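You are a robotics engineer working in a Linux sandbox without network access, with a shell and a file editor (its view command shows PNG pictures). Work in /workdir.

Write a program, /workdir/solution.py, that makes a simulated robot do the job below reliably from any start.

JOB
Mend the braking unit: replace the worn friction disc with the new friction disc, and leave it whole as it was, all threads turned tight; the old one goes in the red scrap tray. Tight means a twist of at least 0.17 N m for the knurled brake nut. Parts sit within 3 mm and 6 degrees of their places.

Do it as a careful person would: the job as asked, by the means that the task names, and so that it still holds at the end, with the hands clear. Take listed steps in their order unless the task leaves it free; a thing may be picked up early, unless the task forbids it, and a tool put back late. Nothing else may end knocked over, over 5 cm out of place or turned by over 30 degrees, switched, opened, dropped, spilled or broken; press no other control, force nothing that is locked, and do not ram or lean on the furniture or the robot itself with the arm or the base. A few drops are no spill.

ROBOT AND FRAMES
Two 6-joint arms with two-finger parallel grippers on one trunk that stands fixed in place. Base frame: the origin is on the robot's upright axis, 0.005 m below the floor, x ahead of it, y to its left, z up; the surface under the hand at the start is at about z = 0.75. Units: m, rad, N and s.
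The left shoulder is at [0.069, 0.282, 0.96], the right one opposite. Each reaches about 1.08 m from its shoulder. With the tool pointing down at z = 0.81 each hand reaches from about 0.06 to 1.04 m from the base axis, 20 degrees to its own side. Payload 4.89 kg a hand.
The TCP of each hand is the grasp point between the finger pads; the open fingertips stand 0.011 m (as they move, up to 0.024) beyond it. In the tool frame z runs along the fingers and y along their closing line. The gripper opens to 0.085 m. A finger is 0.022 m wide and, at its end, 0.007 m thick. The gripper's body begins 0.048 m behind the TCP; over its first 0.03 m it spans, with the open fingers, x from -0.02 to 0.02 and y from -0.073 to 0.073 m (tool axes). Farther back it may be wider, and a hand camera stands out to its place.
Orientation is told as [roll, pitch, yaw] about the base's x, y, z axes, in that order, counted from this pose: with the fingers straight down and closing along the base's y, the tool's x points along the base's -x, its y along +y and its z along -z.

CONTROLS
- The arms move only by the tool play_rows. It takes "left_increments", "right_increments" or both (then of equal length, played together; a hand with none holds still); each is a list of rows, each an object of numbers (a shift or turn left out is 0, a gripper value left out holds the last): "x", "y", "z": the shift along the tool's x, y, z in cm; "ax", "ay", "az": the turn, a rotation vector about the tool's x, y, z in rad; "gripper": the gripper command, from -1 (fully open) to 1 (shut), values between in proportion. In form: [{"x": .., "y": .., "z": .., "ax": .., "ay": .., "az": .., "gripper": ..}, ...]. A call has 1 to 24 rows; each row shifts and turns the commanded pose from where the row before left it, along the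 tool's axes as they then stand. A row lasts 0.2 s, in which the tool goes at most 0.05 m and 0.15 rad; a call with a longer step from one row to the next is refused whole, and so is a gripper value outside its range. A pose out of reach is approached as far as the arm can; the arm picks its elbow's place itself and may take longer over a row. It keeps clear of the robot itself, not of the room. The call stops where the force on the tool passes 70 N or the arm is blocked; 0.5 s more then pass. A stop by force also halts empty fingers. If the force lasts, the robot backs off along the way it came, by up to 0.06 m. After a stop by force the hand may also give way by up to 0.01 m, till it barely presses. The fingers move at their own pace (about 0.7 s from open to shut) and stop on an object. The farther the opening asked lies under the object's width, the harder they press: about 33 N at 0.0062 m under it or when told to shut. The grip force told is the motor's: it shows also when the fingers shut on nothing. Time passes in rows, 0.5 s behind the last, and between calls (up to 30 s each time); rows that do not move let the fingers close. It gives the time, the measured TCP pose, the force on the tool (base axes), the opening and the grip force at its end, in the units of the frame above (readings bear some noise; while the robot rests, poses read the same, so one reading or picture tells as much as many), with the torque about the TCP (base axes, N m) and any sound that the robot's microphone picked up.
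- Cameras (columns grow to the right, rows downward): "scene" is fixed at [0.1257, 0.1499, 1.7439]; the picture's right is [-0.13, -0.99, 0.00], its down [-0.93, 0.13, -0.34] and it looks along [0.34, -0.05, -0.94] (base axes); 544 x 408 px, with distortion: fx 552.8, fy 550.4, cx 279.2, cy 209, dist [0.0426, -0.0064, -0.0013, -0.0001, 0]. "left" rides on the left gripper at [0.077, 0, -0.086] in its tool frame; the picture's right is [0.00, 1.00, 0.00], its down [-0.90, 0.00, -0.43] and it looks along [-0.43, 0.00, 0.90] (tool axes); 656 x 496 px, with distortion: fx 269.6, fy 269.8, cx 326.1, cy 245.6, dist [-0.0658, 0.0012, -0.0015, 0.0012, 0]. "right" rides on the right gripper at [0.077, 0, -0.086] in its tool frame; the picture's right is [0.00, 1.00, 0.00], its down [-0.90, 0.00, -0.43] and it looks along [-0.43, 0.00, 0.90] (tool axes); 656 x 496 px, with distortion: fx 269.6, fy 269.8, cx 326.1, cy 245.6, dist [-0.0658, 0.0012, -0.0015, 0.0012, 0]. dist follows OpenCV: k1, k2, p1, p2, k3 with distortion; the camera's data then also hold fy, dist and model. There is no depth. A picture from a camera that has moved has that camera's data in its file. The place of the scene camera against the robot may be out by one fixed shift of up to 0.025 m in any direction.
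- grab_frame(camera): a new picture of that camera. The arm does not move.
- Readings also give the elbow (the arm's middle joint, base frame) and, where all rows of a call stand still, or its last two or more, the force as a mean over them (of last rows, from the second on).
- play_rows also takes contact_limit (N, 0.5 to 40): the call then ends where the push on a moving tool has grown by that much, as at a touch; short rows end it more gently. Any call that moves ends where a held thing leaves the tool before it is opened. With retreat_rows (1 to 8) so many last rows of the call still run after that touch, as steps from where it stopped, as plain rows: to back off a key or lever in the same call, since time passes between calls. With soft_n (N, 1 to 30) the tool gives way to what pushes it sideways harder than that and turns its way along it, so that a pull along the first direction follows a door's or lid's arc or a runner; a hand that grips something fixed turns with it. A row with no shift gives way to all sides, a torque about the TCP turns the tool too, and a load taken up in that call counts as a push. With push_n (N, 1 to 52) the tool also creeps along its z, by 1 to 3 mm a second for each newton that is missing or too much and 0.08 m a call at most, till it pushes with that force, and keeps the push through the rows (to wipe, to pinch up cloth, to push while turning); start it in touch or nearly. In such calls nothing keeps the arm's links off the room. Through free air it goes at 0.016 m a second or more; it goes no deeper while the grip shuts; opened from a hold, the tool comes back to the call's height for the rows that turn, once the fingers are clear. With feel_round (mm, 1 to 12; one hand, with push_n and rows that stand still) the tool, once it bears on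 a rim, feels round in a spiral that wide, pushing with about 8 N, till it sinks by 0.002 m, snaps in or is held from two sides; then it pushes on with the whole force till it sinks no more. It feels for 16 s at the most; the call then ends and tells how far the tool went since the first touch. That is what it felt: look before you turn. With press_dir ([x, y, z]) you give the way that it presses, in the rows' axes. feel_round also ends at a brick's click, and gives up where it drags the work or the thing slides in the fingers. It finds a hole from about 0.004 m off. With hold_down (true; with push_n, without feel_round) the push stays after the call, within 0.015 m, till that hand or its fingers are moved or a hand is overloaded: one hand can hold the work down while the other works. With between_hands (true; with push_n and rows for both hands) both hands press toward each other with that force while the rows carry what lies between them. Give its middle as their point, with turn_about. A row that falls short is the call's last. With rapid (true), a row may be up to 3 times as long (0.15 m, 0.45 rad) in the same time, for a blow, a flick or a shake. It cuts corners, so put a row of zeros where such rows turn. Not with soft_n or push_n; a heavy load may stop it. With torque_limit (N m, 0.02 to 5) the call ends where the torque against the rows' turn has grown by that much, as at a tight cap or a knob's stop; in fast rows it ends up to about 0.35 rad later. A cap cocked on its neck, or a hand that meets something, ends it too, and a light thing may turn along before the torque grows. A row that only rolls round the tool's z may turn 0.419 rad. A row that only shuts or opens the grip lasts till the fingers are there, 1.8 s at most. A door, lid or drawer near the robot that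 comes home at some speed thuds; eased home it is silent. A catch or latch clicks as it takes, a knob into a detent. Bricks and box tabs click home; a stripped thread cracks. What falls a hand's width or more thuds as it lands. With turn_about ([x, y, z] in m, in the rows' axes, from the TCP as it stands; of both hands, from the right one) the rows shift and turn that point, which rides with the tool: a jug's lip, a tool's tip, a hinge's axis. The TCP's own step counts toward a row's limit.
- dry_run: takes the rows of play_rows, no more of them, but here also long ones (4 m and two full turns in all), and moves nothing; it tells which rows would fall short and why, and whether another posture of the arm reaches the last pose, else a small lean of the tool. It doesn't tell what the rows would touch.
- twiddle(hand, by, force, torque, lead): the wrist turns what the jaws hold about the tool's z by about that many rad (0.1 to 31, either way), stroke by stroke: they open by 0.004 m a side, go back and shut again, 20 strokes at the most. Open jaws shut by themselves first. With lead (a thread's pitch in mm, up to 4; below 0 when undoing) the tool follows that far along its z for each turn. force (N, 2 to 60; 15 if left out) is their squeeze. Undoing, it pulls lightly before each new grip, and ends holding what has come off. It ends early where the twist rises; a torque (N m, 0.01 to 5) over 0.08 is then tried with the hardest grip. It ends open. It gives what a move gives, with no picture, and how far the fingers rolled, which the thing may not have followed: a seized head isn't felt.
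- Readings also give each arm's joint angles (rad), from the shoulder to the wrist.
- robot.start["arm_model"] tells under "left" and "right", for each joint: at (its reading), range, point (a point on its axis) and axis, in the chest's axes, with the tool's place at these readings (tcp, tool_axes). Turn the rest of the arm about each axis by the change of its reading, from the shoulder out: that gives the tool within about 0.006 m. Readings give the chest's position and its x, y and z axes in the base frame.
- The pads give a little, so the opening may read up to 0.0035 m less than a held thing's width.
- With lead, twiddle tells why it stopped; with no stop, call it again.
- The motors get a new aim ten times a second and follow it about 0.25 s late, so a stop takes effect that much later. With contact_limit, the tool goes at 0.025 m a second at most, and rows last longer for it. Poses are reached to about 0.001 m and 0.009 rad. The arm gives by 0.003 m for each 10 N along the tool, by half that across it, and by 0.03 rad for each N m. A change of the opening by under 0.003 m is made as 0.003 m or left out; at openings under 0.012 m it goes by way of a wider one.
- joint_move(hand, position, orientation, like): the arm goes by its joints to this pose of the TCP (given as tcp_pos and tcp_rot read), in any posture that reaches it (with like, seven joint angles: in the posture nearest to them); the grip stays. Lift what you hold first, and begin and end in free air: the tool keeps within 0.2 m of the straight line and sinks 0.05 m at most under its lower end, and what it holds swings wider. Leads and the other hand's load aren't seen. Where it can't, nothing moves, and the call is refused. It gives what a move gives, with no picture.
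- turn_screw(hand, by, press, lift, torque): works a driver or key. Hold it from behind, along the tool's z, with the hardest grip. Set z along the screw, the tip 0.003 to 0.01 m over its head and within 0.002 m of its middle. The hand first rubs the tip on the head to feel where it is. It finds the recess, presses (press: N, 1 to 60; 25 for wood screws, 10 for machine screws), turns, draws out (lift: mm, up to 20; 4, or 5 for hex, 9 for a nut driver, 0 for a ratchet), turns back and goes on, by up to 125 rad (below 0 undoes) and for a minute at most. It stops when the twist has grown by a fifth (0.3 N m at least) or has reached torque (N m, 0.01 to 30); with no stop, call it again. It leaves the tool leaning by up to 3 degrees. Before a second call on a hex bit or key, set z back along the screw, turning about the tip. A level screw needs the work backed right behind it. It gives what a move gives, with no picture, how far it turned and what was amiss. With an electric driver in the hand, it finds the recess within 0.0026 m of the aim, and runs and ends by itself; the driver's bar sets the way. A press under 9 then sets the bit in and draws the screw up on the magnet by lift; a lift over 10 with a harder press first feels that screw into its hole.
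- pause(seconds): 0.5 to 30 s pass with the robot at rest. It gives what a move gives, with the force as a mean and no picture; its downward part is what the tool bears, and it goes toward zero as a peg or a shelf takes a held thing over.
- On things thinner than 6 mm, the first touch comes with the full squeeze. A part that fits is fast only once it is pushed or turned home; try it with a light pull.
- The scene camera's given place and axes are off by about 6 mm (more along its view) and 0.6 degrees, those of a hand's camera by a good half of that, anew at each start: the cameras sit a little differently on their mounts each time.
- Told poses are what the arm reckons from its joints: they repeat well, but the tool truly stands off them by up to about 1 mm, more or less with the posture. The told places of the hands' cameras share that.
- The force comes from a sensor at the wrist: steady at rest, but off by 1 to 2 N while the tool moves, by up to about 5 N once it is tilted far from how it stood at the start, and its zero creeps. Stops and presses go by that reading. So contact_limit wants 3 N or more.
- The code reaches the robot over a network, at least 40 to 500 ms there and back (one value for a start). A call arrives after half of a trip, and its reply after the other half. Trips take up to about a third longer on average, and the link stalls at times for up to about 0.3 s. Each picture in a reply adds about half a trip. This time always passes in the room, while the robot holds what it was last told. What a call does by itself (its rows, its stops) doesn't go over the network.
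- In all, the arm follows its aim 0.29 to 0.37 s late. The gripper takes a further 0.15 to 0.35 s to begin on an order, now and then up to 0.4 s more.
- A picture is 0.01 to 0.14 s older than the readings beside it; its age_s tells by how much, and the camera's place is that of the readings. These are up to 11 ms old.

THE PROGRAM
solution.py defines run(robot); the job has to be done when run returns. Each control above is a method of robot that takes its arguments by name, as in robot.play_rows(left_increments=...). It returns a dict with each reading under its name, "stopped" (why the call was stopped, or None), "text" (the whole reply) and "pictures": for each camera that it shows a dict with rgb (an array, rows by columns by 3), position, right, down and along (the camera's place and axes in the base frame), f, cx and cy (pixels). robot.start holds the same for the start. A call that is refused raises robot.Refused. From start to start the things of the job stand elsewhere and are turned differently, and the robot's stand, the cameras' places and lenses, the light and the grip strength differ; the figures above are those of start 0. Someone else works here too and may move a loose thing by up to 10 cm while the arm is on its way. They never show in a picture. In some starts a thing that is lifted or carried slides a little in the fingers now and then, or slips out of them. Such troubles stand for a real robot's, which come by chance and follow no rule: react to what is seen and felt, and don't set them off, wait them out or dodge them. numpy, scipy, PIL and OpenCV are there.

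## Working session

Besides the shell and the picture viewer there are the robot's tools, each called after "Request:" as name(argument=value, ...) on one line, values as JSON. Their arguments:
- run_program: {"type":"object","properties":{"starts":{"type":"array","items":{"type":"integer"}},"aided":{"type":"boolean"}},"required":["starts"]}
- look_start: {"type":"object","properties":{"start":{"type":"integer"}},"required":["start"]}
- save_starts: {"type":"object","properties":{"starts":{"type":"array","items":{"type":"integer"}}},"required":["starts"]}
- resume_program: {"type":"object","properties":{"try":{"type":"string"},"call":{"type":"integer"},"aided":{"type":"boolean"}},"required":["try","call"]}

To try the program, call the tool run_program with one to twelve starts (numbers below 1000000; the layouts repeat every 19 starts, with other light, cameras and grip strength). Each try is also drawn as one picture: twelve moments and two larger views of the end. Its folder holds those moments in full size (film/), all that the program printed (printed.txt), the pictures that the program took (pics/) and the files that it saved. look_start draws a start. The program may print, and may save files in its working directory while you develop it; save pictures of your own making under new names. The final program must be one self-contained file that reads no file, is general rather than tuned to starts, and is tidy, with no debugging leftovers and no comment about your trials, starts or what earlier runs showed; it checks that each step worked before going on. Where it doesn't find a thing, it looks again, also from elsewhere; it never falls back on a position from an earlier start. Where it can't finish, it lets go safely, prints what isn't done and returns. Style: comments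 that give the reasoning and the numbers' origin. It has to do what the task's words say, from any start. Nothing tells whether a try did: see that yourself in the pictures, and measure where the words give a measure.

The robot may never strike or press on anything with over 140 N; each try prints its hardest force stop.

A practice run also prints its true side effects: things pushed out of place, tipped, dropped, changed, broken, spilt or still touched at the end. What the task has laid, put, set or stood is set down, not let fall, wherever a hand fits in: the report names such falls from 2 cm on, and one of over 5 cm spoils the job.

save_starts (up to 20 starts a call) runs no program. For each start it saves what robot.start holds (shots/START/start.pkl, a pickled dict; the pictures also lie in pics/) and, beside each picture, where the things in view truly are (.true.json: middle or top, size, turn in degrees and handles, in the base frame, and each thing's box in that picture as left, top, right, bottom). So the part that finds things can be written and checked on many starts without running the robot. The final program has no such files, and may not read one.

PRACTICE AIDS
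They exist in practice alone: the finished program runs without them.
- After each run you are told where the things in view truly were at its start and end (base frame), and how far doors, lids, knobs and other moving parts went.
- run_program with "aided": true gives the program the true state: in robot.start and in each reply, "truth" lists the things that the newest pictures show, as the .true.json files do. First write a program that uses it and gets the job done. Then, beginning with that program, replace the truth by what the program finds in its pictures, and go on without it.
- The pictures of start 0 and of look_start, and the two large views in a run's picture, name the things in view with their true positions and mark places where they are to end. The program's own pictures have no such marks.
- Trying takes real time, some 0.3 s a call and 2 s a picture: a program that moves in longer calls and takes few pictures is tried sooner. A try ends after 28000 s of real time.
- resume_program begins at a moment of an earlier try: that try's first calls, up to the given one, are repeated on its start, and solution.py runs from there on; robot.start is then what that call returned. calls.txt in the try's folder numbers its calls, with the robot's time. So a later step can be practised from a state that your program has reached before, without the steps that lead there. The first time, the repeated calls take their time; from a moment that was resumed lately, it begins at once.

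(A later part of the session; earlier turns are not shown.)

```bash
                 ((0.12, 0.06, -1.9), (0.045, 0, -1.9), (0.045, 0, 0), (0.045, 0, 1.9), (0.12, -0.06, 1.9))]
        frame, nudge = fit(COVER.shape, cover.frame, views, [0.02, 0.02, 0.02, 0, 0, 0.2],
                           camera_freedom=[0.004] * 3 + [0.006] * 3, reaches=(16, 12, 8, 5, 3, 2, 1.5, 1.5))
        for view in views:
            view.camera = view.camera @ nudge
        if min(match(COVER.shape, frame, [view]) for view in views) < 0.7:
            raise Mishap("the pictures of the cover do not agree")
        arm.correction = arm.correction @ nudge

        knob = apply(frame, (0, 0, COVER.height))
        if match(COVER.shape, frame, [self.look_from(knob + 0.04 * UP)], reach=3.0) < 0.7:
            raise Mishap("the unit has been moved")
        arm.jaws(0)
        touched = arm.feel(-0.028 * UP, 4, fine=0.024)
        error = arm.hand[2, 3] - fingertip(0) - knob[2]
        arm.move(raised(arm.aim, 0.016))
        if not touched or abs(error) > 0.011:
            raise Mishap("the cover's knob was not felt where it was seen")
        arm.correction = relative(arm.told_mount, raised(arm.told_mount @ arm.correction, error))
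        cover.frame = raised(frame, error)
        self.unit = raised(cover.frame, -COVER_SEAT)
        self.table = self.unit[2, 3]

    def survey(self, part, around):
        """Guesses at where a part is, from three high pictures about a place."""
        centre = self.arm.within_reach(self.arm.facing((*around[:2], self.table + SURVEY_HEIGHT)))
        views = [self.look_from(apply(centre, (-0.04, aside, 0))) for aside in (-0.13, 0, 0.13)]
        near = upright((*around[:2], self.table), 0 if part.frame is None else yaw_of(part.frame))
        return self.unclaimed(part, detect(part.kind, views, near, 0.5, LYING_ABOUT))

    def unclaimed(self, part, frames):
        """The frames at which no other part of the same kind is known to stand."""
        others = [other.frame[:3, 3] for other in self.parts
                  if other.kind is part.kind and other is not part and other.frame is not None]
        return [f for f in frames if all(flat_distance(f[:3, 3], other) > 0.015 for other in others)]

    def inspect(self, part, guess):
        """Look for a part at and round a guess, then from close by; its pose, or None."""
        kind = part.kind
        for _ in range(3):
            high = self.look_from((*guess[:2, 3], self.travel_height() + 0.03))
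            found = self.unclaimed(part, detect(kind, [high], guess, 0.2, LYING_ABOUT))
            if not found:
                return None
            guess = found[0]
            over = apply(guess, (0, 0, kind.height)) + 0.045 * UP
            while self.clearance(self.arm.within_reach(self.arm.facing(over)), part) < 0.015 or (
                    not self.arm.reaches(self.arm.facing(over)) and over[2] < self.travel_height()):
                over += 0.01 * UP
            close = self.look_from(over)
            frame, _ = recognise(kind, guess, [high, close], LYING_ABOUT)
            if min(match(kind.shape, frame, [view]) for view in (high, close)) > kind.quality:
                return frame
        return None

    def locate(self, part):
        """Find a loose part: where it was last, else round there, else all about the unit."""
        self.arm.jaws(0.07)
        frame = None if part.frame is None else self.inspect(part, part.frame)
        left = self.arm.facing(self.unit[:3, 3])[:3, 1] * (-1 if part is self.tray else 1)
        places = [] if part.frame is None else [part.frame[:3, 3]]
        for place in places + [self.unit[:3, 3] + side * left for side in (0.25, -0.25)]:
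            for guess in [] if frame is not None else self.survey(part, place):
                frame = self.inspect(part, guess)
                if frame is not None:
                    break
        if frame is None:
            raise Mishap(f"the {part.name} is not to be seen")
        part.frame = frame

    def sight_unit(self, view):
        """Bring the unit's pose up to date from a picture; it is not bolted to the table."""
        if self.cover in self.fitted:
            kind, height = COVER, COVER_SEAT
        else:
            kind, height = self.unit_kind(), 0
        guess = raised(self.unit, height)
        frame = fit(kind.shape, guess, [view], [0.003, 0.003, 0, 0, 0, 0.02], reaches=(5, 3, 2, 1.5))[0]
        if match(kind.shape, frame, [view]) < kind.quality:
            frame = next(iter(detect(kind, [view], guess, 0.25, STANDING)), None)
        if frame is not None:
            self.unit = raised(frame, -height)
            for part in self.fitted:
                part.frame = self.seat(part)
        return frame is not None

    def unit_kind(self):
        return unit_kind(self.worn in self.fitted or self.new in self.fitted, self.plate in self.fitted,
                         [number for number, nut in enumerate(self.nuts) if nut in self.fitted])

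    def locate_unit(self):
        """Look at the unit from straight over it, and give that view."""
        for rise, wrist in ((0, 0), (0, 0), (0.1, 0), (0, 0.8), (0.15, -0.8), (0, -0.8), (0, 0)):
            place = self.unit[:3, 3]
            view = self.look_from((*place[:2], self.travel_height() + rise), wrist)
            if self.sight_unit(view) and rise == 0 and flat_distance(place, self.unit[:3, 3]) < 0.015:
                return view
        raise Mishap("the unit is not to be seen")

    def learn_studs(self):
        """The cover looks the same both ways round; the nuts tell which way the unit stands."""
        self.arm.jaws(0.07)
        view = self.look_from((*self.unit[:2, 3], self.travel_height()))
        self.sight_unit(view)
        turned = [self.unit @ upright((0, 0, 0), turn) for turn in (0, np.pi)]
        scores = [min(match(NUT.shape, unit @ pose(self.seats[nut]), [view], reach=2.5) for nut in self.nuts)
                  for unit in turned]
        if max(scores) < NUT.quality:
            raise Mishap("the three nuts are not to be seen")
        if scores[1] > scores[0]:
            self.unit, self.cover.frame = turned[1], self.cover.frame @ upright((0, 0, 0), np.pi)

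    def free_spot(self, part):
        """A place on bare table, near the unit and in easy reach, with room for part and hand."""
        step = 0.004
        grid = level_grid(self.unit[:3, 3], self.table, 0.5, step)

        def distances(place):
            return np.linalg.norm(grid[..., :2] - place[:2], axis=2)

        from_unit = distances(self.unit[:3, 3])
        bare = np.zeros(grid.shape[:2], bool)
        for time, view in self.views:
            colours, shown = view.plan(grid)
            beside_unit = shown & (from_unit > 0.11) & (from_unit < 0.2)
            if time > self.arm.clock - 120 and beside_unit.sum() > 300:
                # Bare table is smooth, and has the hue of what mostly surrounds the unit.
                table = np.median(colours[beside_unit], axis=0)
                hue = np.linalg.norm(np.moveaxis(shares(colours), 0, -1) - shares(table), axis=2)
                light = colours.sum(2) / table.sum()
                rough = cv2.morphologyEx(light, cv2.MORPH_GRADIENT, np.ones((3, 3), np.uint8))
                bare |= shown & (hue < 0.04) & (light > 0.5) & (rough < 0.14)

        allowed = (from_unit > 0.165) & (np.abs(distances(self.arm.base) - 0.6) < 0.25)
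        for other in self.parts:
            if other is not part and other not in self.fitted and other.frame is not None:
                # The camera stands out 0.1 m from the hand, low enough to meet the cover.
                tall = self.cover in (part, other)
                apart = max(0.14 * tall, other.kind.radius + part.kind.radius + 0.04)
                allowed &= distances(other.frame[:3, 3]) > apart
                bare |= distances(other.frame[:3, 3]) < other.kind.radius + 0.02
        bare |= from_unit < 0.105
        room = cv2.distanceTransform(np.pad(bare, 1).astype(np.uint8), cv2.DIST_L2, 5)[1:-1, 1:-1] * step
        allowed &= room > max(part.kind.radius + 0.015, 0.04)
        if not allowed.any():
            return None
        # Unknown things and the table's edge are best kept the hand's half width away, or more.
        cost = np.where(allowed, from_unit + 3 * np.maximum(0.09 - room, 0), np.inf)
        return grid[np.unravel_index(cost.argmin(), cost.shape)]

    def parking_spot(self, part):
        """A free spot; if the latest pictures show none, the table is looked over again."""
        for aside in (0, 0.15, -0.15, None):
            spot = self.free_spot(part)
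            if spot is not None:
                return spot
            if aside is not None:
                over = self.arm.facing((*self.unit[:2, 3], self.table + 0.3))
                self.look_from(apply(over, (-0.1, aside, 0)))
        raise Mishap(f"there is no room to set the {part.name} down")

    # ---- taking and placing

    def grip_on(self, kind, turn, lean):
        """The hand's pose in a part's frame, leaning about the line on which the jaws close.

        The fingertips' lower corner keeps its depth, and nears the part's axis as the lean
        grows, so that the pads still cover the line along which they touch the part.
        """
        corner = np.array([np.sign(lean) * FINGER_HALF_WIDTH, 0, -fingertip(kind.width)])
        place = (corner[0] * (1 - abs(lean)), 0, kind.height - kind.depth)
        return upright((0, 0, 0), turn) @ pose(place, (0, lean, 0)) @ pose(-corner)

    def swung_to(self, frame, position):
        """A part's frame stood upright at another position, turned as the arm turns on the way."""
        swing = yaw_of(self.arm.facing(position)) - yaw_of(self.arm.facing(frame[:3, 3]))
        return upright(position, yaw_of(frame) + swing)

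    def plan_grasp(self, part, lift, goal=None):
        """The most upright grasp with which the arm can lift a part, and set it on a goal."""
        arm = self.arm
        frames = [part.frame, raised(part.frame, lift)]
        frames += [] if goal is None else [goal, raised(goal, lift)]
        for lean in np.arange(0, 1.0, 0.07):
            choices = []
            for turn in np.arange(-12, 12) * np.pi / 12 + np.pi / 6:
                for grip in (self.grip_on(part.kind, turn, sign * lean) for sign in ((-1, 1) if lean else (1,))):
                    if all(arm.reaches(frame @ grip) for frame in frames):
                        room = min(self.clearance(frame @ grip, part) for frame in frames[::2])
                        wrist = max(abs(arm.posture(frame @ grip)[2]) for frame in frames[::2])
                        if room > 0:
                            choices.append((min(room, 0.02) - 0.004 * wrist, part.frame @ grip))
            if choices:
                return max(choices, key=lambda choice: choice[0])[1]
        raise Mishap(f"the {part.name} is out of reach")

    def close_on(self, part):
        """Shut the jaws on a part; they centre and square it along their line."""
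        arm = self.arm
        arm.jaws(0)
        if abs(arm.gap - part.kind.width) > 0.003:
            arm.jaws(part.kind.width + 0.014)
            raise Mishap(f"the jaws missed the {part.name}")
        grip = relative(arm.hand, part.frame)
        middle = np.array([0, 0, part.kind.height - part.kind.depth / 2])
        squared = pose(turn=(np.arcsin(grip[1, 2]), 0, 0)) @ pose(turn=turn_of(grip))
        arm.load = part.kind, pose(apply(grip, middle) * (1, 0, 1)) @ squared @ pose(-middle)

    def pick(self, part, lift, goal=None):
        """Take a part from where it was just seen and draw it up along its axis."""
        arm, kind = self.arm, part.kind
        grasp, axis = self.plan_grasp(part, lift, goal), part.frame[:3, 2]
        approach = (kind.depth + 0.012) * axis
        arm.jaws(kind.width + 0.014)
        self.travel(pose(approach) @ grasp)
        if part not in self.fitted and match(kind.shape, part.frame, [self.look()], reach=3.0) < 0.5:
            raise Mishap(f"the {part.name} has been moved")
        if arm.feel(grasp[:3, 3] - arm.aim[:3, 3], 8, fine=0.003) and (
                np.linalg.norm(arm.hand[:3, 3] - grasp[:3, 3]) > 0.003):
            raise Mishap(f"the fingers met something beside the {part.name}")
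        self.close_on(part)
        self.fitted.discard(part)
        if arm.feel(lift * UP, 20, fine=0.003):
            arm.jaws(kind.width + 0.014)
            raise Mishap(f"the {part.name} catches on something")

    def check_grip(self, view):
        """Measure how the load sits in the jaws; True if it has slid since it was last seen."""
        kind, grip = self.arm.load
        expected, axes = view.hand @ grip, view.hand[:3, :3]
        spin = 0.03 if kind.period else 0
        frame = fit(kind.shape, expected, [view], [0.002, 0.001, 0, 0, 0, spin], axes, held=True,
                    reaches=(4, 3, 2, 1.5))[0]
        slid = (match(kind.shape, frame, [view], held=True) < kind.quality
                or np.linalg.norm(frame[:3, 3] - expected[:3, 3]) > 0.0015)
        if slid:
            frame = fit(kind.shape, expected, [view], [0.005, 0.0005, 0.005, 0.01, 0.2, spin], axes, held=True,
                        reaches=(14, 10, 7, 5, 3, 2, 1.5))[0]
        if match(kind.shape, frame, [view], held=True) > kind.quality:
            self.arm.load = kind, relative(view.hand, frame)
        return slid

    def hand_for(self, frame):
        """The hand's pose that gives its load this pose."""
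        return frame @ np.linalg.inv(self.arm.load[1])

    def let_go(self, part):
        arm = self.arm
        part.frame = arm.hand @ arm.load[1]
        arm.jaws(part.kind.width + 0.014)
        arm.move(arm.within_reach(raised(arm.aim, part.kind.depth + 0.02)), 0.02, settle=True)

    def set_down(self, part, spot):
        """Lower the load on to a spot till it bears there, and let go."""
        arm = self.arm
        place = self.swung_to(arm.hand @ arm.load[1], spot)
        self.travel(arm.within_reach(self.hand_for(raised(place, 0.035))))
        self.check_grip(self.look())
        arm.move(self.hand_for(raised(place, 0.03)))
        touched = arm.feel(-0.042 * UP, 4, fine=0.02)
        height = (arm.hand @ arm.load[1])[2, 3] - spot[2]
        if touched and height > 0.003:      # a stop so early may be the force reading's noise
            touched = arm.feel(-(height + 0.012) * UP, 6, fine=0.02)
            height = (arm.hand @ arm.load[1])[2, 3] - spot[2]
        if not touched or height > 0.012:
            raise Mishap(f"the place for the {part.name} is not clear")
        self.let_go(part)
        part.frame = upright((*part.frame[:2, 3], spot[2]), yaw_of(part.frame))

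    def park(self, part):
        self.set_down(part, self.parking_spot(part))

    def lower_on(self, part, rest, clear, turn):
        """Lower the load over its seat, till its foot stands `rest` over that.

        `clear` is the height from which it is aimed, just over what it has to slip on to, and
        `turn` its turn against the seat.
        """
        arm = self.arm

        def target(height, nudge=0.0):
            return self.hand_for(raised(self.seat(part), height) @ upright((0, 0, 0), turn + nudge))

        # The pointed studs and shaft guide a part from 2 mm off, but hardly turn it.
        for nudge in (0, 0, 0.05, -0.05, 0.1, -0.1) if part is self.new else (0, 0, 0):
            self.travel(target(clear))
            view = self.look()
            if self.check_grip(view) and part.kind is NUT:
                raise Mishap(f"{part.name} has slid in the fingers")
            self.sight_unit(view)
            self.travel(target(clear, nudge))
            for force in (5, 9):
                arm.feel((target(rest)[2, 3] - 0.004 - arm.aim[2, 3]) * UP, force, fine=0.03)
                excess = arm.hand[2, 3] - target(rest)[2, 3]
                if abs(excess) < 0.002:
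                    return
            arm.move(raised(arm.aim, clear - rest - excess), 0.01)
        raise Mishap(f"the {part.name} does not go on")

    def is_seated(self, part, view):
        """Whether a picture shows a part in its seat, by a good margin on 3 mm and 6 degrees."""
        seat, shape = self.seat(part), part.kind.shape
        frame = fit(shape, seat, [view], [0.003, 0.003, 0, 0, 0, 0.1], reaches=(5, 3, 2, 1.5))[0]
        error = relative(seat, frame)
        return (match(shape, frame, [view]) > 0.5 and np.linalg.norm(error[:3, 3]) < 0.0022
                and abs(yaw_of(error)) < np.radians(4.5))

    # ---- the threads

    def nut_rise(self, nut, view):
        """How high over its seat a nut is seen on its stud, or None if it is not there."""
        frames = [raised(self.seat(nut), rise) for rise in np.arange(-0.001, 0.009, 0.0005)]
        frame = max(frames, key=lambda frame: match(NUT.shape, frame, [view], reach=1.5))
        frame = fit(NUT.shape, frame, [view], [0, 0, 0.002, 0, 0, 0], reaches=(2, 1.5))[0]
        seen = match(NUT.shape, frame, [view], reach=2.0) > NUT.quality
        return frame[2, 3] - self.seat(nut)[2, 3] if seen else None

    def straddle(self, nut, rise, wrist):
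        """Bring the open fingers down beside a nut on its stud."""
        arm = self.arm
        nut.frame = raised(self.seat(nut), rise)
        grasp = arm.facing((nut.frame @ self.grip_on(NUT, 0, 0))[:3, 3], wrist)
        arm.play(arm.jaw_rows(NUT.width + 0.011) + arm.roll_rows(wrist - arm.wrist))
        self.travel(raised(grasp, NUT.depth + 0.003))
        if arm.feel(grasp[:3, 3] - arm.aim[:3, 3], 8, fine=0.003):
            raise Mishap(f"the fingers met something beside {nut.name}")

    def regrip_rows(self, wrist):
        """Open, swing the wrist back to this angle and shut again."""
        arm = self.arm
        return arm.jaw_rows(NUT.width + 0.01) + arm.roll_rows(wrist - arm.wrist) + arm.jaw_rows(0)

    def turn_nut(self, nut, angle, step=0.4, **options):
        """Turn the gripped nut, following its thread; True if the twist ended the stroke."""
        arm = self.arm
        if abs(arm.gap - NUT.width) > 0.003:
            raise Mishap(f"the jaws have lost {nut.name}")
        return arm.play(arm.roll_rows(angle, angle / (2 * np.pi) * PITCH, step), rapid=step > 0.15, **options)

    def unscrew(self, nut, rise):
        """Undo a nut in strokes of the wrist till a light pull lifts it off the stud."""
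        arm = self.arm
        self.straddle(nut, rise, -WRIST_SWING)
        self.close_on(nut)
        load, arm.load = arm.load, None
        self.fitted.discard(nut)
        stroke_rise = WRIST_SWING / np.pi * PITCH
        while True:
            self.turn_nut(nut, 2 * WRIST_SWING)
            rise += stroke_rise
            if rise > THREAD:
                before = arm.aim
                if not arm.feel(0.006 * UP, 6):
                    arm.load = load
                    return
                if rise > THREAD + 2 * stroke_rise:
                    arm.jaws(NUT.width + 0.011)
                    raise Mishap(f"{nut.name} has not come off")
                arm.move(before)
            arm.play(self.regrip_rows(-WRIST_SWING))

    def start_thread(self, nut):
        """Set the held nut on its stud and turn it under a light push till it cannot be lifted."""
        arm = self.arm
        clear = STUD_TOP - NUT_SEAT + 0.004
        self.travel(arm.within_reach(arm.facing((*self.seat(nut)[:2, 3], self.travel_height()), arm.wrist)))
        for _ in range(3):
            arm.play(arm.roll_rows(WRIST_SWING - arm.wrist))
            self.lower_on(nut, THREAD, clear, yaw_of(arm.hand @ arm.load[1]) - yaw_of(self.unit))
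            arm.move(raised(arm.aim, -0.0012))      # the arm's give makes that a push of 4 N
            self.turn_nut(nut, -2 * WRIST_SWING, torque_limit=0.12)
            arm.move(raised(arm.aim, 0.0012))
            before = arm.aim
            if arm.feel(0.005 * UP, 5):
                arm.move(before)
                arm.load = None
                return
        raise Mishap(f"the thread of {nut.name} does not catch")

    def run_down(self, nut, rise):
        """Spin a started nut down: fast while there is thread to spare, then slowly to its stop."""
        arm = self.arm
        while rise > -0.002:
            arm.play(self.regrip_rows(WRIST_SWING))
            if self.turn_nut(nut, -2 * WRIST_SWING, 0.4 if rise > 0.0013 else 0.14, torque_limit=0.1):
                return
            rise -= WRIST_SWING / np.pi * PITCH
        raise Mishap(f"{nut.name} does not come to a stop")

    def tighten(self, nut):
        """Turn on in small steps till the wrist, at rest, bears the twist wanted; give that twist.

        The twist grows by about 0.6 N m a radian, so a step adds 0.03 N m.  The second highest
        reading counts, so that one noisy reading cannot pass a loose nut.
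        """
        arm = self.arm
        readings = [0.0, 0.0]
        for _ in range(3):
            arm.play(arm.jaw_rows(NUT.width + 0.01) + arm.roll_rows(max(-1.0 - arm.wrist, 0))
                     + [{"x": 0.0}] * 4)
            zero = arm.twist
            arm.jaws(0)
            for _ in range(14):
                self.turn_nut(nut, -0.05, 0.1)
                readings = sorted(readings + [arm.twist - zero])
                if readings[-2] >= TWIST_WANTED:
                    return readings[-2]
        return readings[-2]

    # ---- the steps; each begins by looking, so that it can be taken again after a mishap

    def clear_the_way(self):
        """Draw the right hand back in front of its shoulder: the left needs its room at the tray."""
        arm = self.idle_arm
        arm.move(upright(arm.base + (0.34, -0.12, 0.22), yaw_of(arm.aim)))

    def take_off(self, part, lift, goal=None):
        """Take a part out of its seat, or from wherever a mishap has left it."""
        self.arm.jaws(0.07)
        if self.is_seated(part, self.locate_unit()) or part in self.fitted:
            self.fitted.add(part)
            part.frame = self.seat(part)
        else:
            self.locate(part)
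        self.pick(part, lift, None if goal is None else self.swung_to(part.frame, goal))

    def remove_cover(self):
        self.take_off(self.cover, CARRY_HEIGHT - COVER_SEAT - 0.005)
        self.park(self.cover)

    def remove_nut(self, nut):
        arm = self.arm
        arm.jaws(0.07)
        rise = self.nut_rise(nut, self.locate_unit())
        if rise is None and nut not in self.fitted:
            self.locate(nut)
            self.pick(nut, 0.012)
        else:
            self.unscrew(nut, 0 if nut in self.fitted else rise)
            arm.move(raised(arm.aim, 0.002))
            arm.move(arm.within_reach(raised(arm.aim, self.travel_height() - arm.aim[2, 3])))
            arm.play(arm.roll_rows(-arm.wrist))
        self.park(nut)

    def remove_plate(self):
        self.take_off(self.plate, STUD_TOP - PLATE_SEAT + 0.005)
        self.park(self.plate)

    def scrap_worn_disc(self):
        self.locate(self.tray)
        spot = np.array([*self.tray.frame[:2, 3], self.table + TRAY_FLOOR])
        self.take_off(self.worn, 0.04, spot)
        over = self.hand_for(self.swung_to(self.worn.frame, spot + CARRY_HEIGHT * UP))
        self.travel(self.arm.within_reach(over))
        for self.tray.frame in detect(TRAY, [self.look()], self.tray.frame, 0.25, STANDING)[:1]:
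            spot[:2] = self.tray.frame[:2, 3]
        self.set_down(self.worn, spot)
        self.check_scrap()

    def check_scrap(self):
        self.locate(self.tray)
        self.locate(self.worn)
        x, y, z = relative(self.tray.frame, self.worn.frame)[:3, 3]
        if max(abs(x), abs(y)) > 0.04 or z > 0.012:
            raise Mishap("the worn disc is not in the tray")

    def fetch(self, part, lift, goal=None):
        """Take up a loose part with the fingers along its axis, bringing it nearer if need be."""
        for _ in range(3):
            self.locate(part)
            self.pick(part, lift, goal)
            if tilt_of(self.arm.load[1]) < (0.02 if part.kind is NUT else 0.25):
                return
            self.park(part)
        raise Mishap(f"the {part.name} cannot be gripped upright")

    def install(self, part, top):
        """Put a part into its seat, over things that reach up to `top`."""
        arm, kind = self.arm, part.kind
        clear = top + 0.005 - self.seats[part][2]
        arm.jaws(0.07)
        if not self.is_seated(part, self.locate_unit()):
            self.fetch(part, 0.012 if part is self.new else clear, None if part is self.new else self.seat(part))
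            # Cover and plate go back turned as they were; the new disc fits in six turns.
            turns = np.arange(6) * kind.period if part is self.new else [0.0]
            hands = [self.hand_for(raised(self.seat(part), clear) @ upright((0, 0, 0), t)) for t in turns]
            effort = [abs(arm.posture(hand)[2]) + 10 * (not arm.reaches(hand)) for hand in hands]
            self.lower_on(part, 0, clear, turns[np.argmin(effort)])
            self.let_go(part)
            self.fitted.add(part)
            arm.jaws(0.07)
            if not self.is_seated(part, self.look_from((*self.unit[:2, 3], self.travel_height()))):
                self.fitted.discard(part)
                raise Mishap(f"the {part.name} does not sit right")
        self.fitted.add(part)

    def install_nut(self, nut):
        arm = self.arm
        arm.jaws(0.07)
        rise = self.nut_rise(nut, self.locate_unit())
        if rise is None:
            self.fetch(nut, 0.012)
        elif rise > 0.0015:         # left loose or jammed on the stud by an earlier go
            self.unscrew(nut, rise)
        if arm.load:
            self.start_thread(nut)
            rise = THREAD - WRIST_SWING / np.pi * PITCH
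        else:
            self.straddle(nut, rise, WRIST_SWING)
        self.run_down(nut, rise)
        twist = self.tighten(nut)
        arm.jaws(NUT.width + 0.011)
        arm.move(raised(arm.aim, NUT.depth + 0.003), 0.02)
        arm.move(arm.within_reach(raised(arm.aim, self.travel_height() - arm.aim[2, 3])))
        arm.play(arm.roll_rows(-arm.wrist) + arm.jaw_rows(0.07))
        rise = self.nut_rise(nut, self.locate_unit())
        if rise is None or rise > 0.0015 or twist < TIGHT + 0.015:
            raise Mishap(f"{nut.name} is not down and tight ({twist:.2f} N m)")
        self.fitted.add(nut)
        print(f"{nut.name} is down and holds {twist:.2f} N m")

    def withdraw(self):
        self.arm.move(self.arm.within_reach(raised(self.arm.aim, self.table + 0.3 - self.arm.aim[2, 3])))

    def free_hand(self, part):
        """After a mishap: set down what is still held, and rise clear with open jaws."""
        arm = self.arm
        if arm.load:
            self.park(part)
        arm.jaws(min(arm.gap + 0.012, FULL_GAP))
        arm.move(arm.within_reach(raised(arm.aim, max(self.travel_height() - arm.aim[2, 3], 0))), 0.02, True)

    def attempt(self, title, part, action):
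        for count in range(TRIES):
            try:
                if count:
                    self.free_hand(part)
                return action()
            except (Mishap, self.robot.Refused) as mishap:
                print(f"{title}: {mishap}")
        raise GiveUp

    def run(self):
        steps = [("clear the way", None, self.clear_the_way),
                 ("find the unit", None, self.calibrate),
                 ("take the cover off", self.cover, self.remove_cover),
                 ("find the nuts", None, self.learn_studs),
                 *[(f"undo {nut.name}", nut, partial(self.remove_nut, nut)) for nut in self.nuts],
                 ("take the pressure plate off", self.plate, self.remove_plate),
                 ("put the worn disc in the scrap tray", self.worn, self.scrap_worn_disc),
                 ("fit the new disc", self.new, partial(self.install, self.new, STUD_TOP)),
                 ("fit the pressure plate", self.plate, partial(self.install, self.plate, STUD_TOP)),
                 *[(f"fit and tighten {nut.name}", nut, partial(self.install_nut, nut)) for nut in self.nuts],
                 ("fit the cover", self.cover, partial(self.install, self.cover, NUT_SEAT + NUT.height)),
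                 ("take the hand away", None, self.withdraw)]
        for number, (title, part, action) in enumerate(steps):
            try:
                self.attempt(title, part, action)
            except GiveUp:
                print("Not done: " + "; ".join(step[0] for step in steps[number:]))
                with suppress(Mishap, self.robot.Refused):
                    self.free_hand(part)
                    self.withdraw()
                return
        print("Done: the new disc is in, the nuts are tight, the cover is on, the worn disc is in the tray.")


def run(robot):
    Job(robot).run()
E
sed -i 's/^import cv2$/from contextlib import suppress\nfrom functools import partial\n\nimport cv2/' dev/p0_head.py
cat > dev/debug.py <<'E'


# ======== development wrapper (not part of the final program)
import pickle as _pk, time as _tm, functools as _ft, builtins as _bi, traceback as _tb
np.set_printoptions(precision=4, suppress=True, linewidth=200)
_D = dict(n=0, truth=[], clock=0, t0=_tm.time(), job=None)
_log = open('log.txt', 'w')
def _L(*a): _bi.print(f"[{_D['clock']:.0f}]", *a, file=_log, flush=True)
def print(*a): _bi.print(f"[{_D['clock']:.0f} v{_D['n']}]", *a); _L('PRINT', *a)
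def _f(fr): return None if fr is None else f"{fr[:3,3]} y{np.degrees(yaw_of(fr)):.1f} t{np.degrees(tilt_of(fr)):.1f}"
_NAMES = {id(COVER): 'red brake cover', id(NUT): 'knurled brake nut', id(PLATE): 'pressure plate', id(NEW_DISC): 'new friction disc', id(WORN_DISC): 'worn friction disc', id(TRAY): 'red scrap tray'}
def _err(kind, fr):
    if fr is None: return ''
    name = _NAMES.get(id(kind), 'braking unit'); h = 0.09 if name == 'braking unit' else 0.025 if kind is TRAY else kind.height
    c = apply(fr, (0, 0, h / 2)); ts = [t for t in _D['truth'] or [] if t['name'] == name and 'centre' in t]
    if not ts: return ''
    t = min(ts, key=lambda t: np.linalg.norm(c - t['centre'])); per = np.pi if kind is None else kind.period or 1e-6
    return f"ERR {np.round((c - t['centre']) * 1000, 1)} yaw {np.degrees(wrap(yaw_of(fr) - np.radians(t['yaw']), per)):.1f} truetilt {t['tilt']}"
class _Rob:
    def __init__(s, r): s.r = r; s.start = r.start; s.Refused = r.Refused
    def grab_frame(s, camera):
        d = s.r.grab_frame(camera=camera); _D['truth'] = d.get('truth'); _D['pic'] = d['pictures'][camera]; return d
    def __getattr__(s, n):
        def call(**k):
            d = getattr(s.r, n)(**k); _D['clock'] = d['clock']
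            ex = [l[:150] for l in d['text'].split('\n') if not l.startswith(('left_', 'right_', 'chest', 'clock', 'left joints', 'right joints'))]
            _L('   .', n, {a: (len(b) if isinstance(b, list) else b) for a, b in k.items()}, d['left_tcp_pos'], d['left_tcp_rot'], 'F', d['left_ft_force'], 'Tz', d['left_torque'][2], 'gap', d['left_finger_gap'], d['left_grasp_force'], 'q6', d['left_joint angles'][-1], ex or '')
            return d
        return call
def _wrap(cls, name, after):
    f = getattr(cls, name)
    def g(self, *a, **k):
        r = f(self, *a, **k); after(self, r, *a); return r
    setattr(cls, name, g)
def _look(arm, v):
    _D['n'] += 1; j = _D['job']; pic = dict(_D['pic']); pic['rgb'] = cv2.imencode('.png', np.asarray(pic['rgb'], np.uint8))[1]
    _pk.dump(dict(pic=pic, camera=v.camera, hand=v.hand, gap=v.gap, load=arm.load and (_NAMES[id(arm.load[0])], arm.load[1]), truth=_D['truth'], clock=_D['clock'], unit=j.unit, table=j.table,
                  fitted=[p.name for p in j.fitted], frames={p.name: p.frame for p in j.parts}), open(f"v{_D['n']:03d}.pkl", 'wb'))
    _L(f"  view v{_D['n']:03d}", [x.name for x in _tb.extract_stack() if x.name not in ('g', '_look', 'look', 'look_from')][-2:])
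_wrap(Arm, 'look', _look)
_wrap(Job, 'calibrate', lambda j, r: _L('calibrated', j.arm.correction[:3, 3], turn_of(j.arm.correction), 'table', round(j.table, 4), _err(COVER, j.cover.frame)))
_wrap(Job, 'inspect', lambda j, r, p, g: _L('inspect', p.name, _f(r), _err(p.kind, r)))
_wrap(Job, 'survey', lambda j, r, p, g: _L('survey', p.name, [_f(x) for x in r]))
_wrap(Job, 'sight_unit', lambda j, r, v: _L('unit', r, _f(j.unit), 'q', round(match(j.unit_kind().shape, j.unit, [v]), 2), _err(None, j.unit)))
_wrap(Job, 'check_grip', lambda j, r, v: _L('grip slid', r, _f(j.arm.load[1]), 'q', round(match(j.arm.load[0].shape, v.hand @ j.arm.load[1], [v], held=True), 2), _err(j.arm.load[0], v.hand @ j.arm.load[1])))
_wrap(Job, 'close_on', lambda j, r, p: _L('closed', p.name, _f(j.arm.load[1])))
_wrap(Job, 'nut_rise', lambda j, r, n, v: _L('rise', n.name, r and round(r * 1000, 2)))
_wrap(Job, 'is_seated', lambda j, r, p, v: _L('seated', p.name, r, _err(p.kind, j.seat(p))))
_wrap(Job, 'free_spot', lambda j, r, p: _L('spot', p.name, r))
_wrap(Job, 'attempt', lambda j, r, t, *a: _L('=== done', t, 'real', round(_tm.time() - _D['t0'])))
def run(robot):
    j = _D['job'] = Job(_Rob(robot)); j.run()
E
cat > build.sh <<'E'
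#!/bin/bash
cd /workdir
cat dev/p0_head.py dev/p1_shapes.py dev/p1b_kinds.py dev/p2_vision.py dev/p3_arm.py dev/p4_job.py > dev/core.py
cp dev/core.py solution.py
for f in "$@"; do cat dev/$f.py >> solution.py; done
python3 -m py_compile solution.py
E
chmod +x build.sh; ./build.sh debug
cat > tmp/t1.py <<'E'
import sys,pickle,json,time; sys.path.insert(0,'dev')
from core import *
np.set_printoptions(precision=3,suppress=True,linewidth=200)
class Rb: pass
for i in list(range(38))+[46]:
    s=pickle.load(open(f'shots/{i}/start.pkl','rb')); r=Rb(); r.start=s
    if i<2:
        for sd in ('left','right'):
            a=Arm(r,sd); print(a.base,a.side_offset,a.wrist_link,a.hand_length,a.span,a.posture(a.hand),s[sd+'_joint angles'])
    t=[t for c in ['scene','left','right'] for t in json.load(open(f'shots/{i}/pics/000_{c}.true.json'))['things'] if t['name']=='red brake cover'][0]
    out=[]; t0=time.time()
    for c,p in s['pictures'].items():
        v=View(p); out.append((c,[(np.round((apply(f,(0,0,.046))-t['centre'])*1000).tolist(),round(match(COVER.shape,f,[v]),2)) for f in detect(COVER,[v],pose((.6,.1,.793)),.6,(.02,.01,0))]))
    print(i,out,round(time.time()-t0,1))
E
python3 tmp/t1.py
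```

```text
[0.06 0.42 0.96] 0.13401249999999998 0.09998073 0.24220000000000003 0.8120591683799986 (np.float64(0.06357348603137586), np.float64(0.5498271508133699), np.float64(-0.061573486031375864)) [-0.063, -0.038, 0.0, 1.667, 1.627, 1.571, -0.063]
[ 0.06 -0.42  0.96] -0.13399476000000002 -0.09999722 0.24218011587976138 0.8118819526390081 (np.float64(0.4491183486613063), np.float64(0.5919178378006255), np.float64(-0.4491175664316661)) [0.449, 0.059, 0.0, 1.522, 1.583, 1.571, 0.449]
0 [('scene', [([-3.0, -6.0, 25.0], 0.97)]), ('right', [([-3.0, -1.0, -3.0], 0.96)]), ('left', [([1.0, 0.0, -4.0], 0.95)])] 1.2
[0.06 0.42 0.96] 0.13402940000000002 0.09998971999999998 0.242 0.812023646127824 (np.float64(0.6648845134043304), np.float64(0.40874594089663996), np.float64(-0.6648845134043304)) [-0.667, -0.38, 0.0, 2.098, 1.717, 1.571, -0.667]
[ 0.06 -0.42  0.96] -0.13402364 -0.10002174 0.2421 0.8120351837778462 (np.float64(0.6052257707048785), np.float64(0.6424200792449994), np.float64(-0.6052257707048785)) [0.606, 0.246, 0.0, 1.332, 1.576, 1.571, 0.606]
1 [('scene', [([-4.0, -12.0, 8.0], 0.98)]), ('right', [([1.0, -2.0, 1.0], 0.95)]), ('left', [([2.0, 1.0, -1.0], 0.9)])] 1.1
2 [('scene', [([-1.0, 10.0, 26.0], 0.98)]), ('right', [([-6.0, -1.0, 2.0], 0.87)]), ('left', [])] 1.2
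3 [('scene', [([-4.0, 8.0, 35.0], 0.89)]), ('right', []), ('left', [([-1.0, -4.0, -7.0], 0.92)])] 1.2
4 [('scene', [([1.0, -6.0, 16.0], 0.96)]), ('right', []), ('left', [])] 1.1
5 [('scene', [([9.0, -3.0, 19.0], 0.73)]), ('right', []), ('left', [([1.0, 3.0, 1.0], 0.95)])] 1.1
6 [('scene', [([-3.0, 1.0, 8.0], 0.97)]), ('right', [([-2.0, -3.0, 2.0], 0.88)]), ('left', [])] 1.2
7 [('scene', [([0.0, -6.0, 20.0], 0.97)]), ('right', []), ('left', [([2.0, -1.0, 2.0], 0.92)])] 1.1
8 [('scene', [([-9.0, 5.0, 19.0], 0.95)]), ('right', []), ('left', [([2.0, -0.0, -1.0], 0.92)])] 1.2
9 [('scene', []), ('right', [([1.0, 0.0, -0.0], 0.76)]), ('left', [])] 1.1
10 [('scene', [([0.0, -22.0, 22.0], 0.92)]), ('right', []), ('left', [([1.0, 2.0, -6.0], 0.9)])] 1.2
11 [('scene', [([-2.0, 3.0, 28.0], 0.95)]), ('right', [([-5.0, -2.0, 3.0], 0.96)]), ('left', [])] 1.0
12 [('scene', [([-4.0, -10.0, 21.0], 0.95)]), ('right', []), ('left', [])] 1.1
13 [('scene', []), ('right', [([-1.0, -9.0, -3.0], 0.9)]), ('left', [])] 1.1
14 [('scene', [([-8.0, 9.0, 20.0], 0.86)]), ('right', [([4.0, -2.0, -1.0], 0.96)]), ('left', [([2.0, 2.0, 1.0], 0.95)])] 1.1
15 [('scene', [([5.0, -9.0, 32.0], 0.95)]), ('right', [([-4.0, 2.0, 1.0], 0.89)]), ('left', [([-1.0, 3.0, -0.0], 0.97)])] 1.1
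16 [('scene', [([13.0, -17.0, 27.0], 0.95)]), ('right', [([0.0, -3.0, 6.0], 0.82)]), ('left', [])] 1.1
17 [('scene', []), ('right', []), ('left', [])] 1.0
18 [('scene', []), ('right', [([-8.0, -2.0, 14.0], 0.86)]), ('left', [])] 1.0
19 [('scene', [([-9.0, -9.0, 21.0], 0.95)]), ('right', [([1.0, -6.0, -2.0], 0.96)]), ('left', [([1.0, 5.0, 2.0], 0.94)])] 1.0
20 [('scene', [([-2.0, -20.0, 11.0], 0.97)]), ('right', []), ('left', [([2.0, 2.0, -3.0], 0.94)])] 1.1
21 [('scene', [([2.0, 6.0, 9.0], 0.96)]), ('right', [([-4.0, -2.0, 5.0], 0.86)]), ('left', [([1.0, 4.0, -0.0], 0.93)])] 1.0
22 [('scene', [([6.0, -7.0, 8.0], 0.91)]), ('right', []), ('left', [])] 1.1
23 [('scene', []), ('right', []), ('left', [])] 1.1
24 [('scene', [([6.0, -17.0, 31.0], 0.96)]), ('right', [([1.0, -5.0, -2.0], 0.95)]), ('left', [([2.0, -2.0, 3.0], 0.94)])] 1.2
25 [('scene', [([-0.0, 10.0, 17.0], 0.96)]), ('right', [([-0.0, -3.0, -3.0], 0.85)]), ('left', [])] 1.1
26 [('scene', [([-3.0, -11.0, 11.0], 0.73)]), ('right', [([-3.0, -4.0, 2.0], 0.9)]), ('left', [([-5.0, -1.0, 9.0], 0.95)])] 1.2
27 [('scene', [([21.0, 13.0, 32.0], 0.86)]), ('right', []), ('left', [])] 1.1
28 [('scene', []), ('right', [([-0.0, -5.0, 4.0], 0.95)]), ('left', [])] 1.1
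29 [('scene', [([10.0, -0.0, 18.0], 0.95)]), ('right', []), ('left', [([3.0, -1.0, -1.0], 0.94)])] 1.1
30 [('scene', [([0.0, 16.0, 6.0], 0.96)]), ('right', [([2.0, -3.0, -3.0], 0.96)]), ('left', [([-1.0, -1.0, -1.0], 0.9)])] 1.1
31 [('scene', [([1.0, -2.0, 10.0], 0.98)]), ('right', [([-2.0, -0.0, -1.0], 0.71)]), ('left', [])] 1.0
32 [('scene', []), ('right', []), ('left', [])] 1.1
33 [('scene', [([5.0, 5.0, -2.0], 0.92)]), ('right', [([-8.0, -5.0, 3.0], 0.96)]), ('left', [])] 1.1
34 [('scene', [([-14.0, 20.0, 23.0], 0.96)]), ('right', []), ('left', [])] 1.1
35 [('scene', []), ('right', [([-1.0, -3.0, 3.0], 0.89)]), ('left', [([4.0, 2.0, -7.0], 0.98)])] 1.1
36 [('scene', [([-11.0, -6.0, 35.0], 0.97)]), ('right', []), ('left', [])] 0.9
37 [('scene', [([-3.0, -19.0, 12.0], 0.8)]), ('right', []), ('left', [])] 1.2
46 [('scene', [([-8.0, 12.0, 37.0], 0.95)]), ('right', []), ('left', [])] 1.2
```

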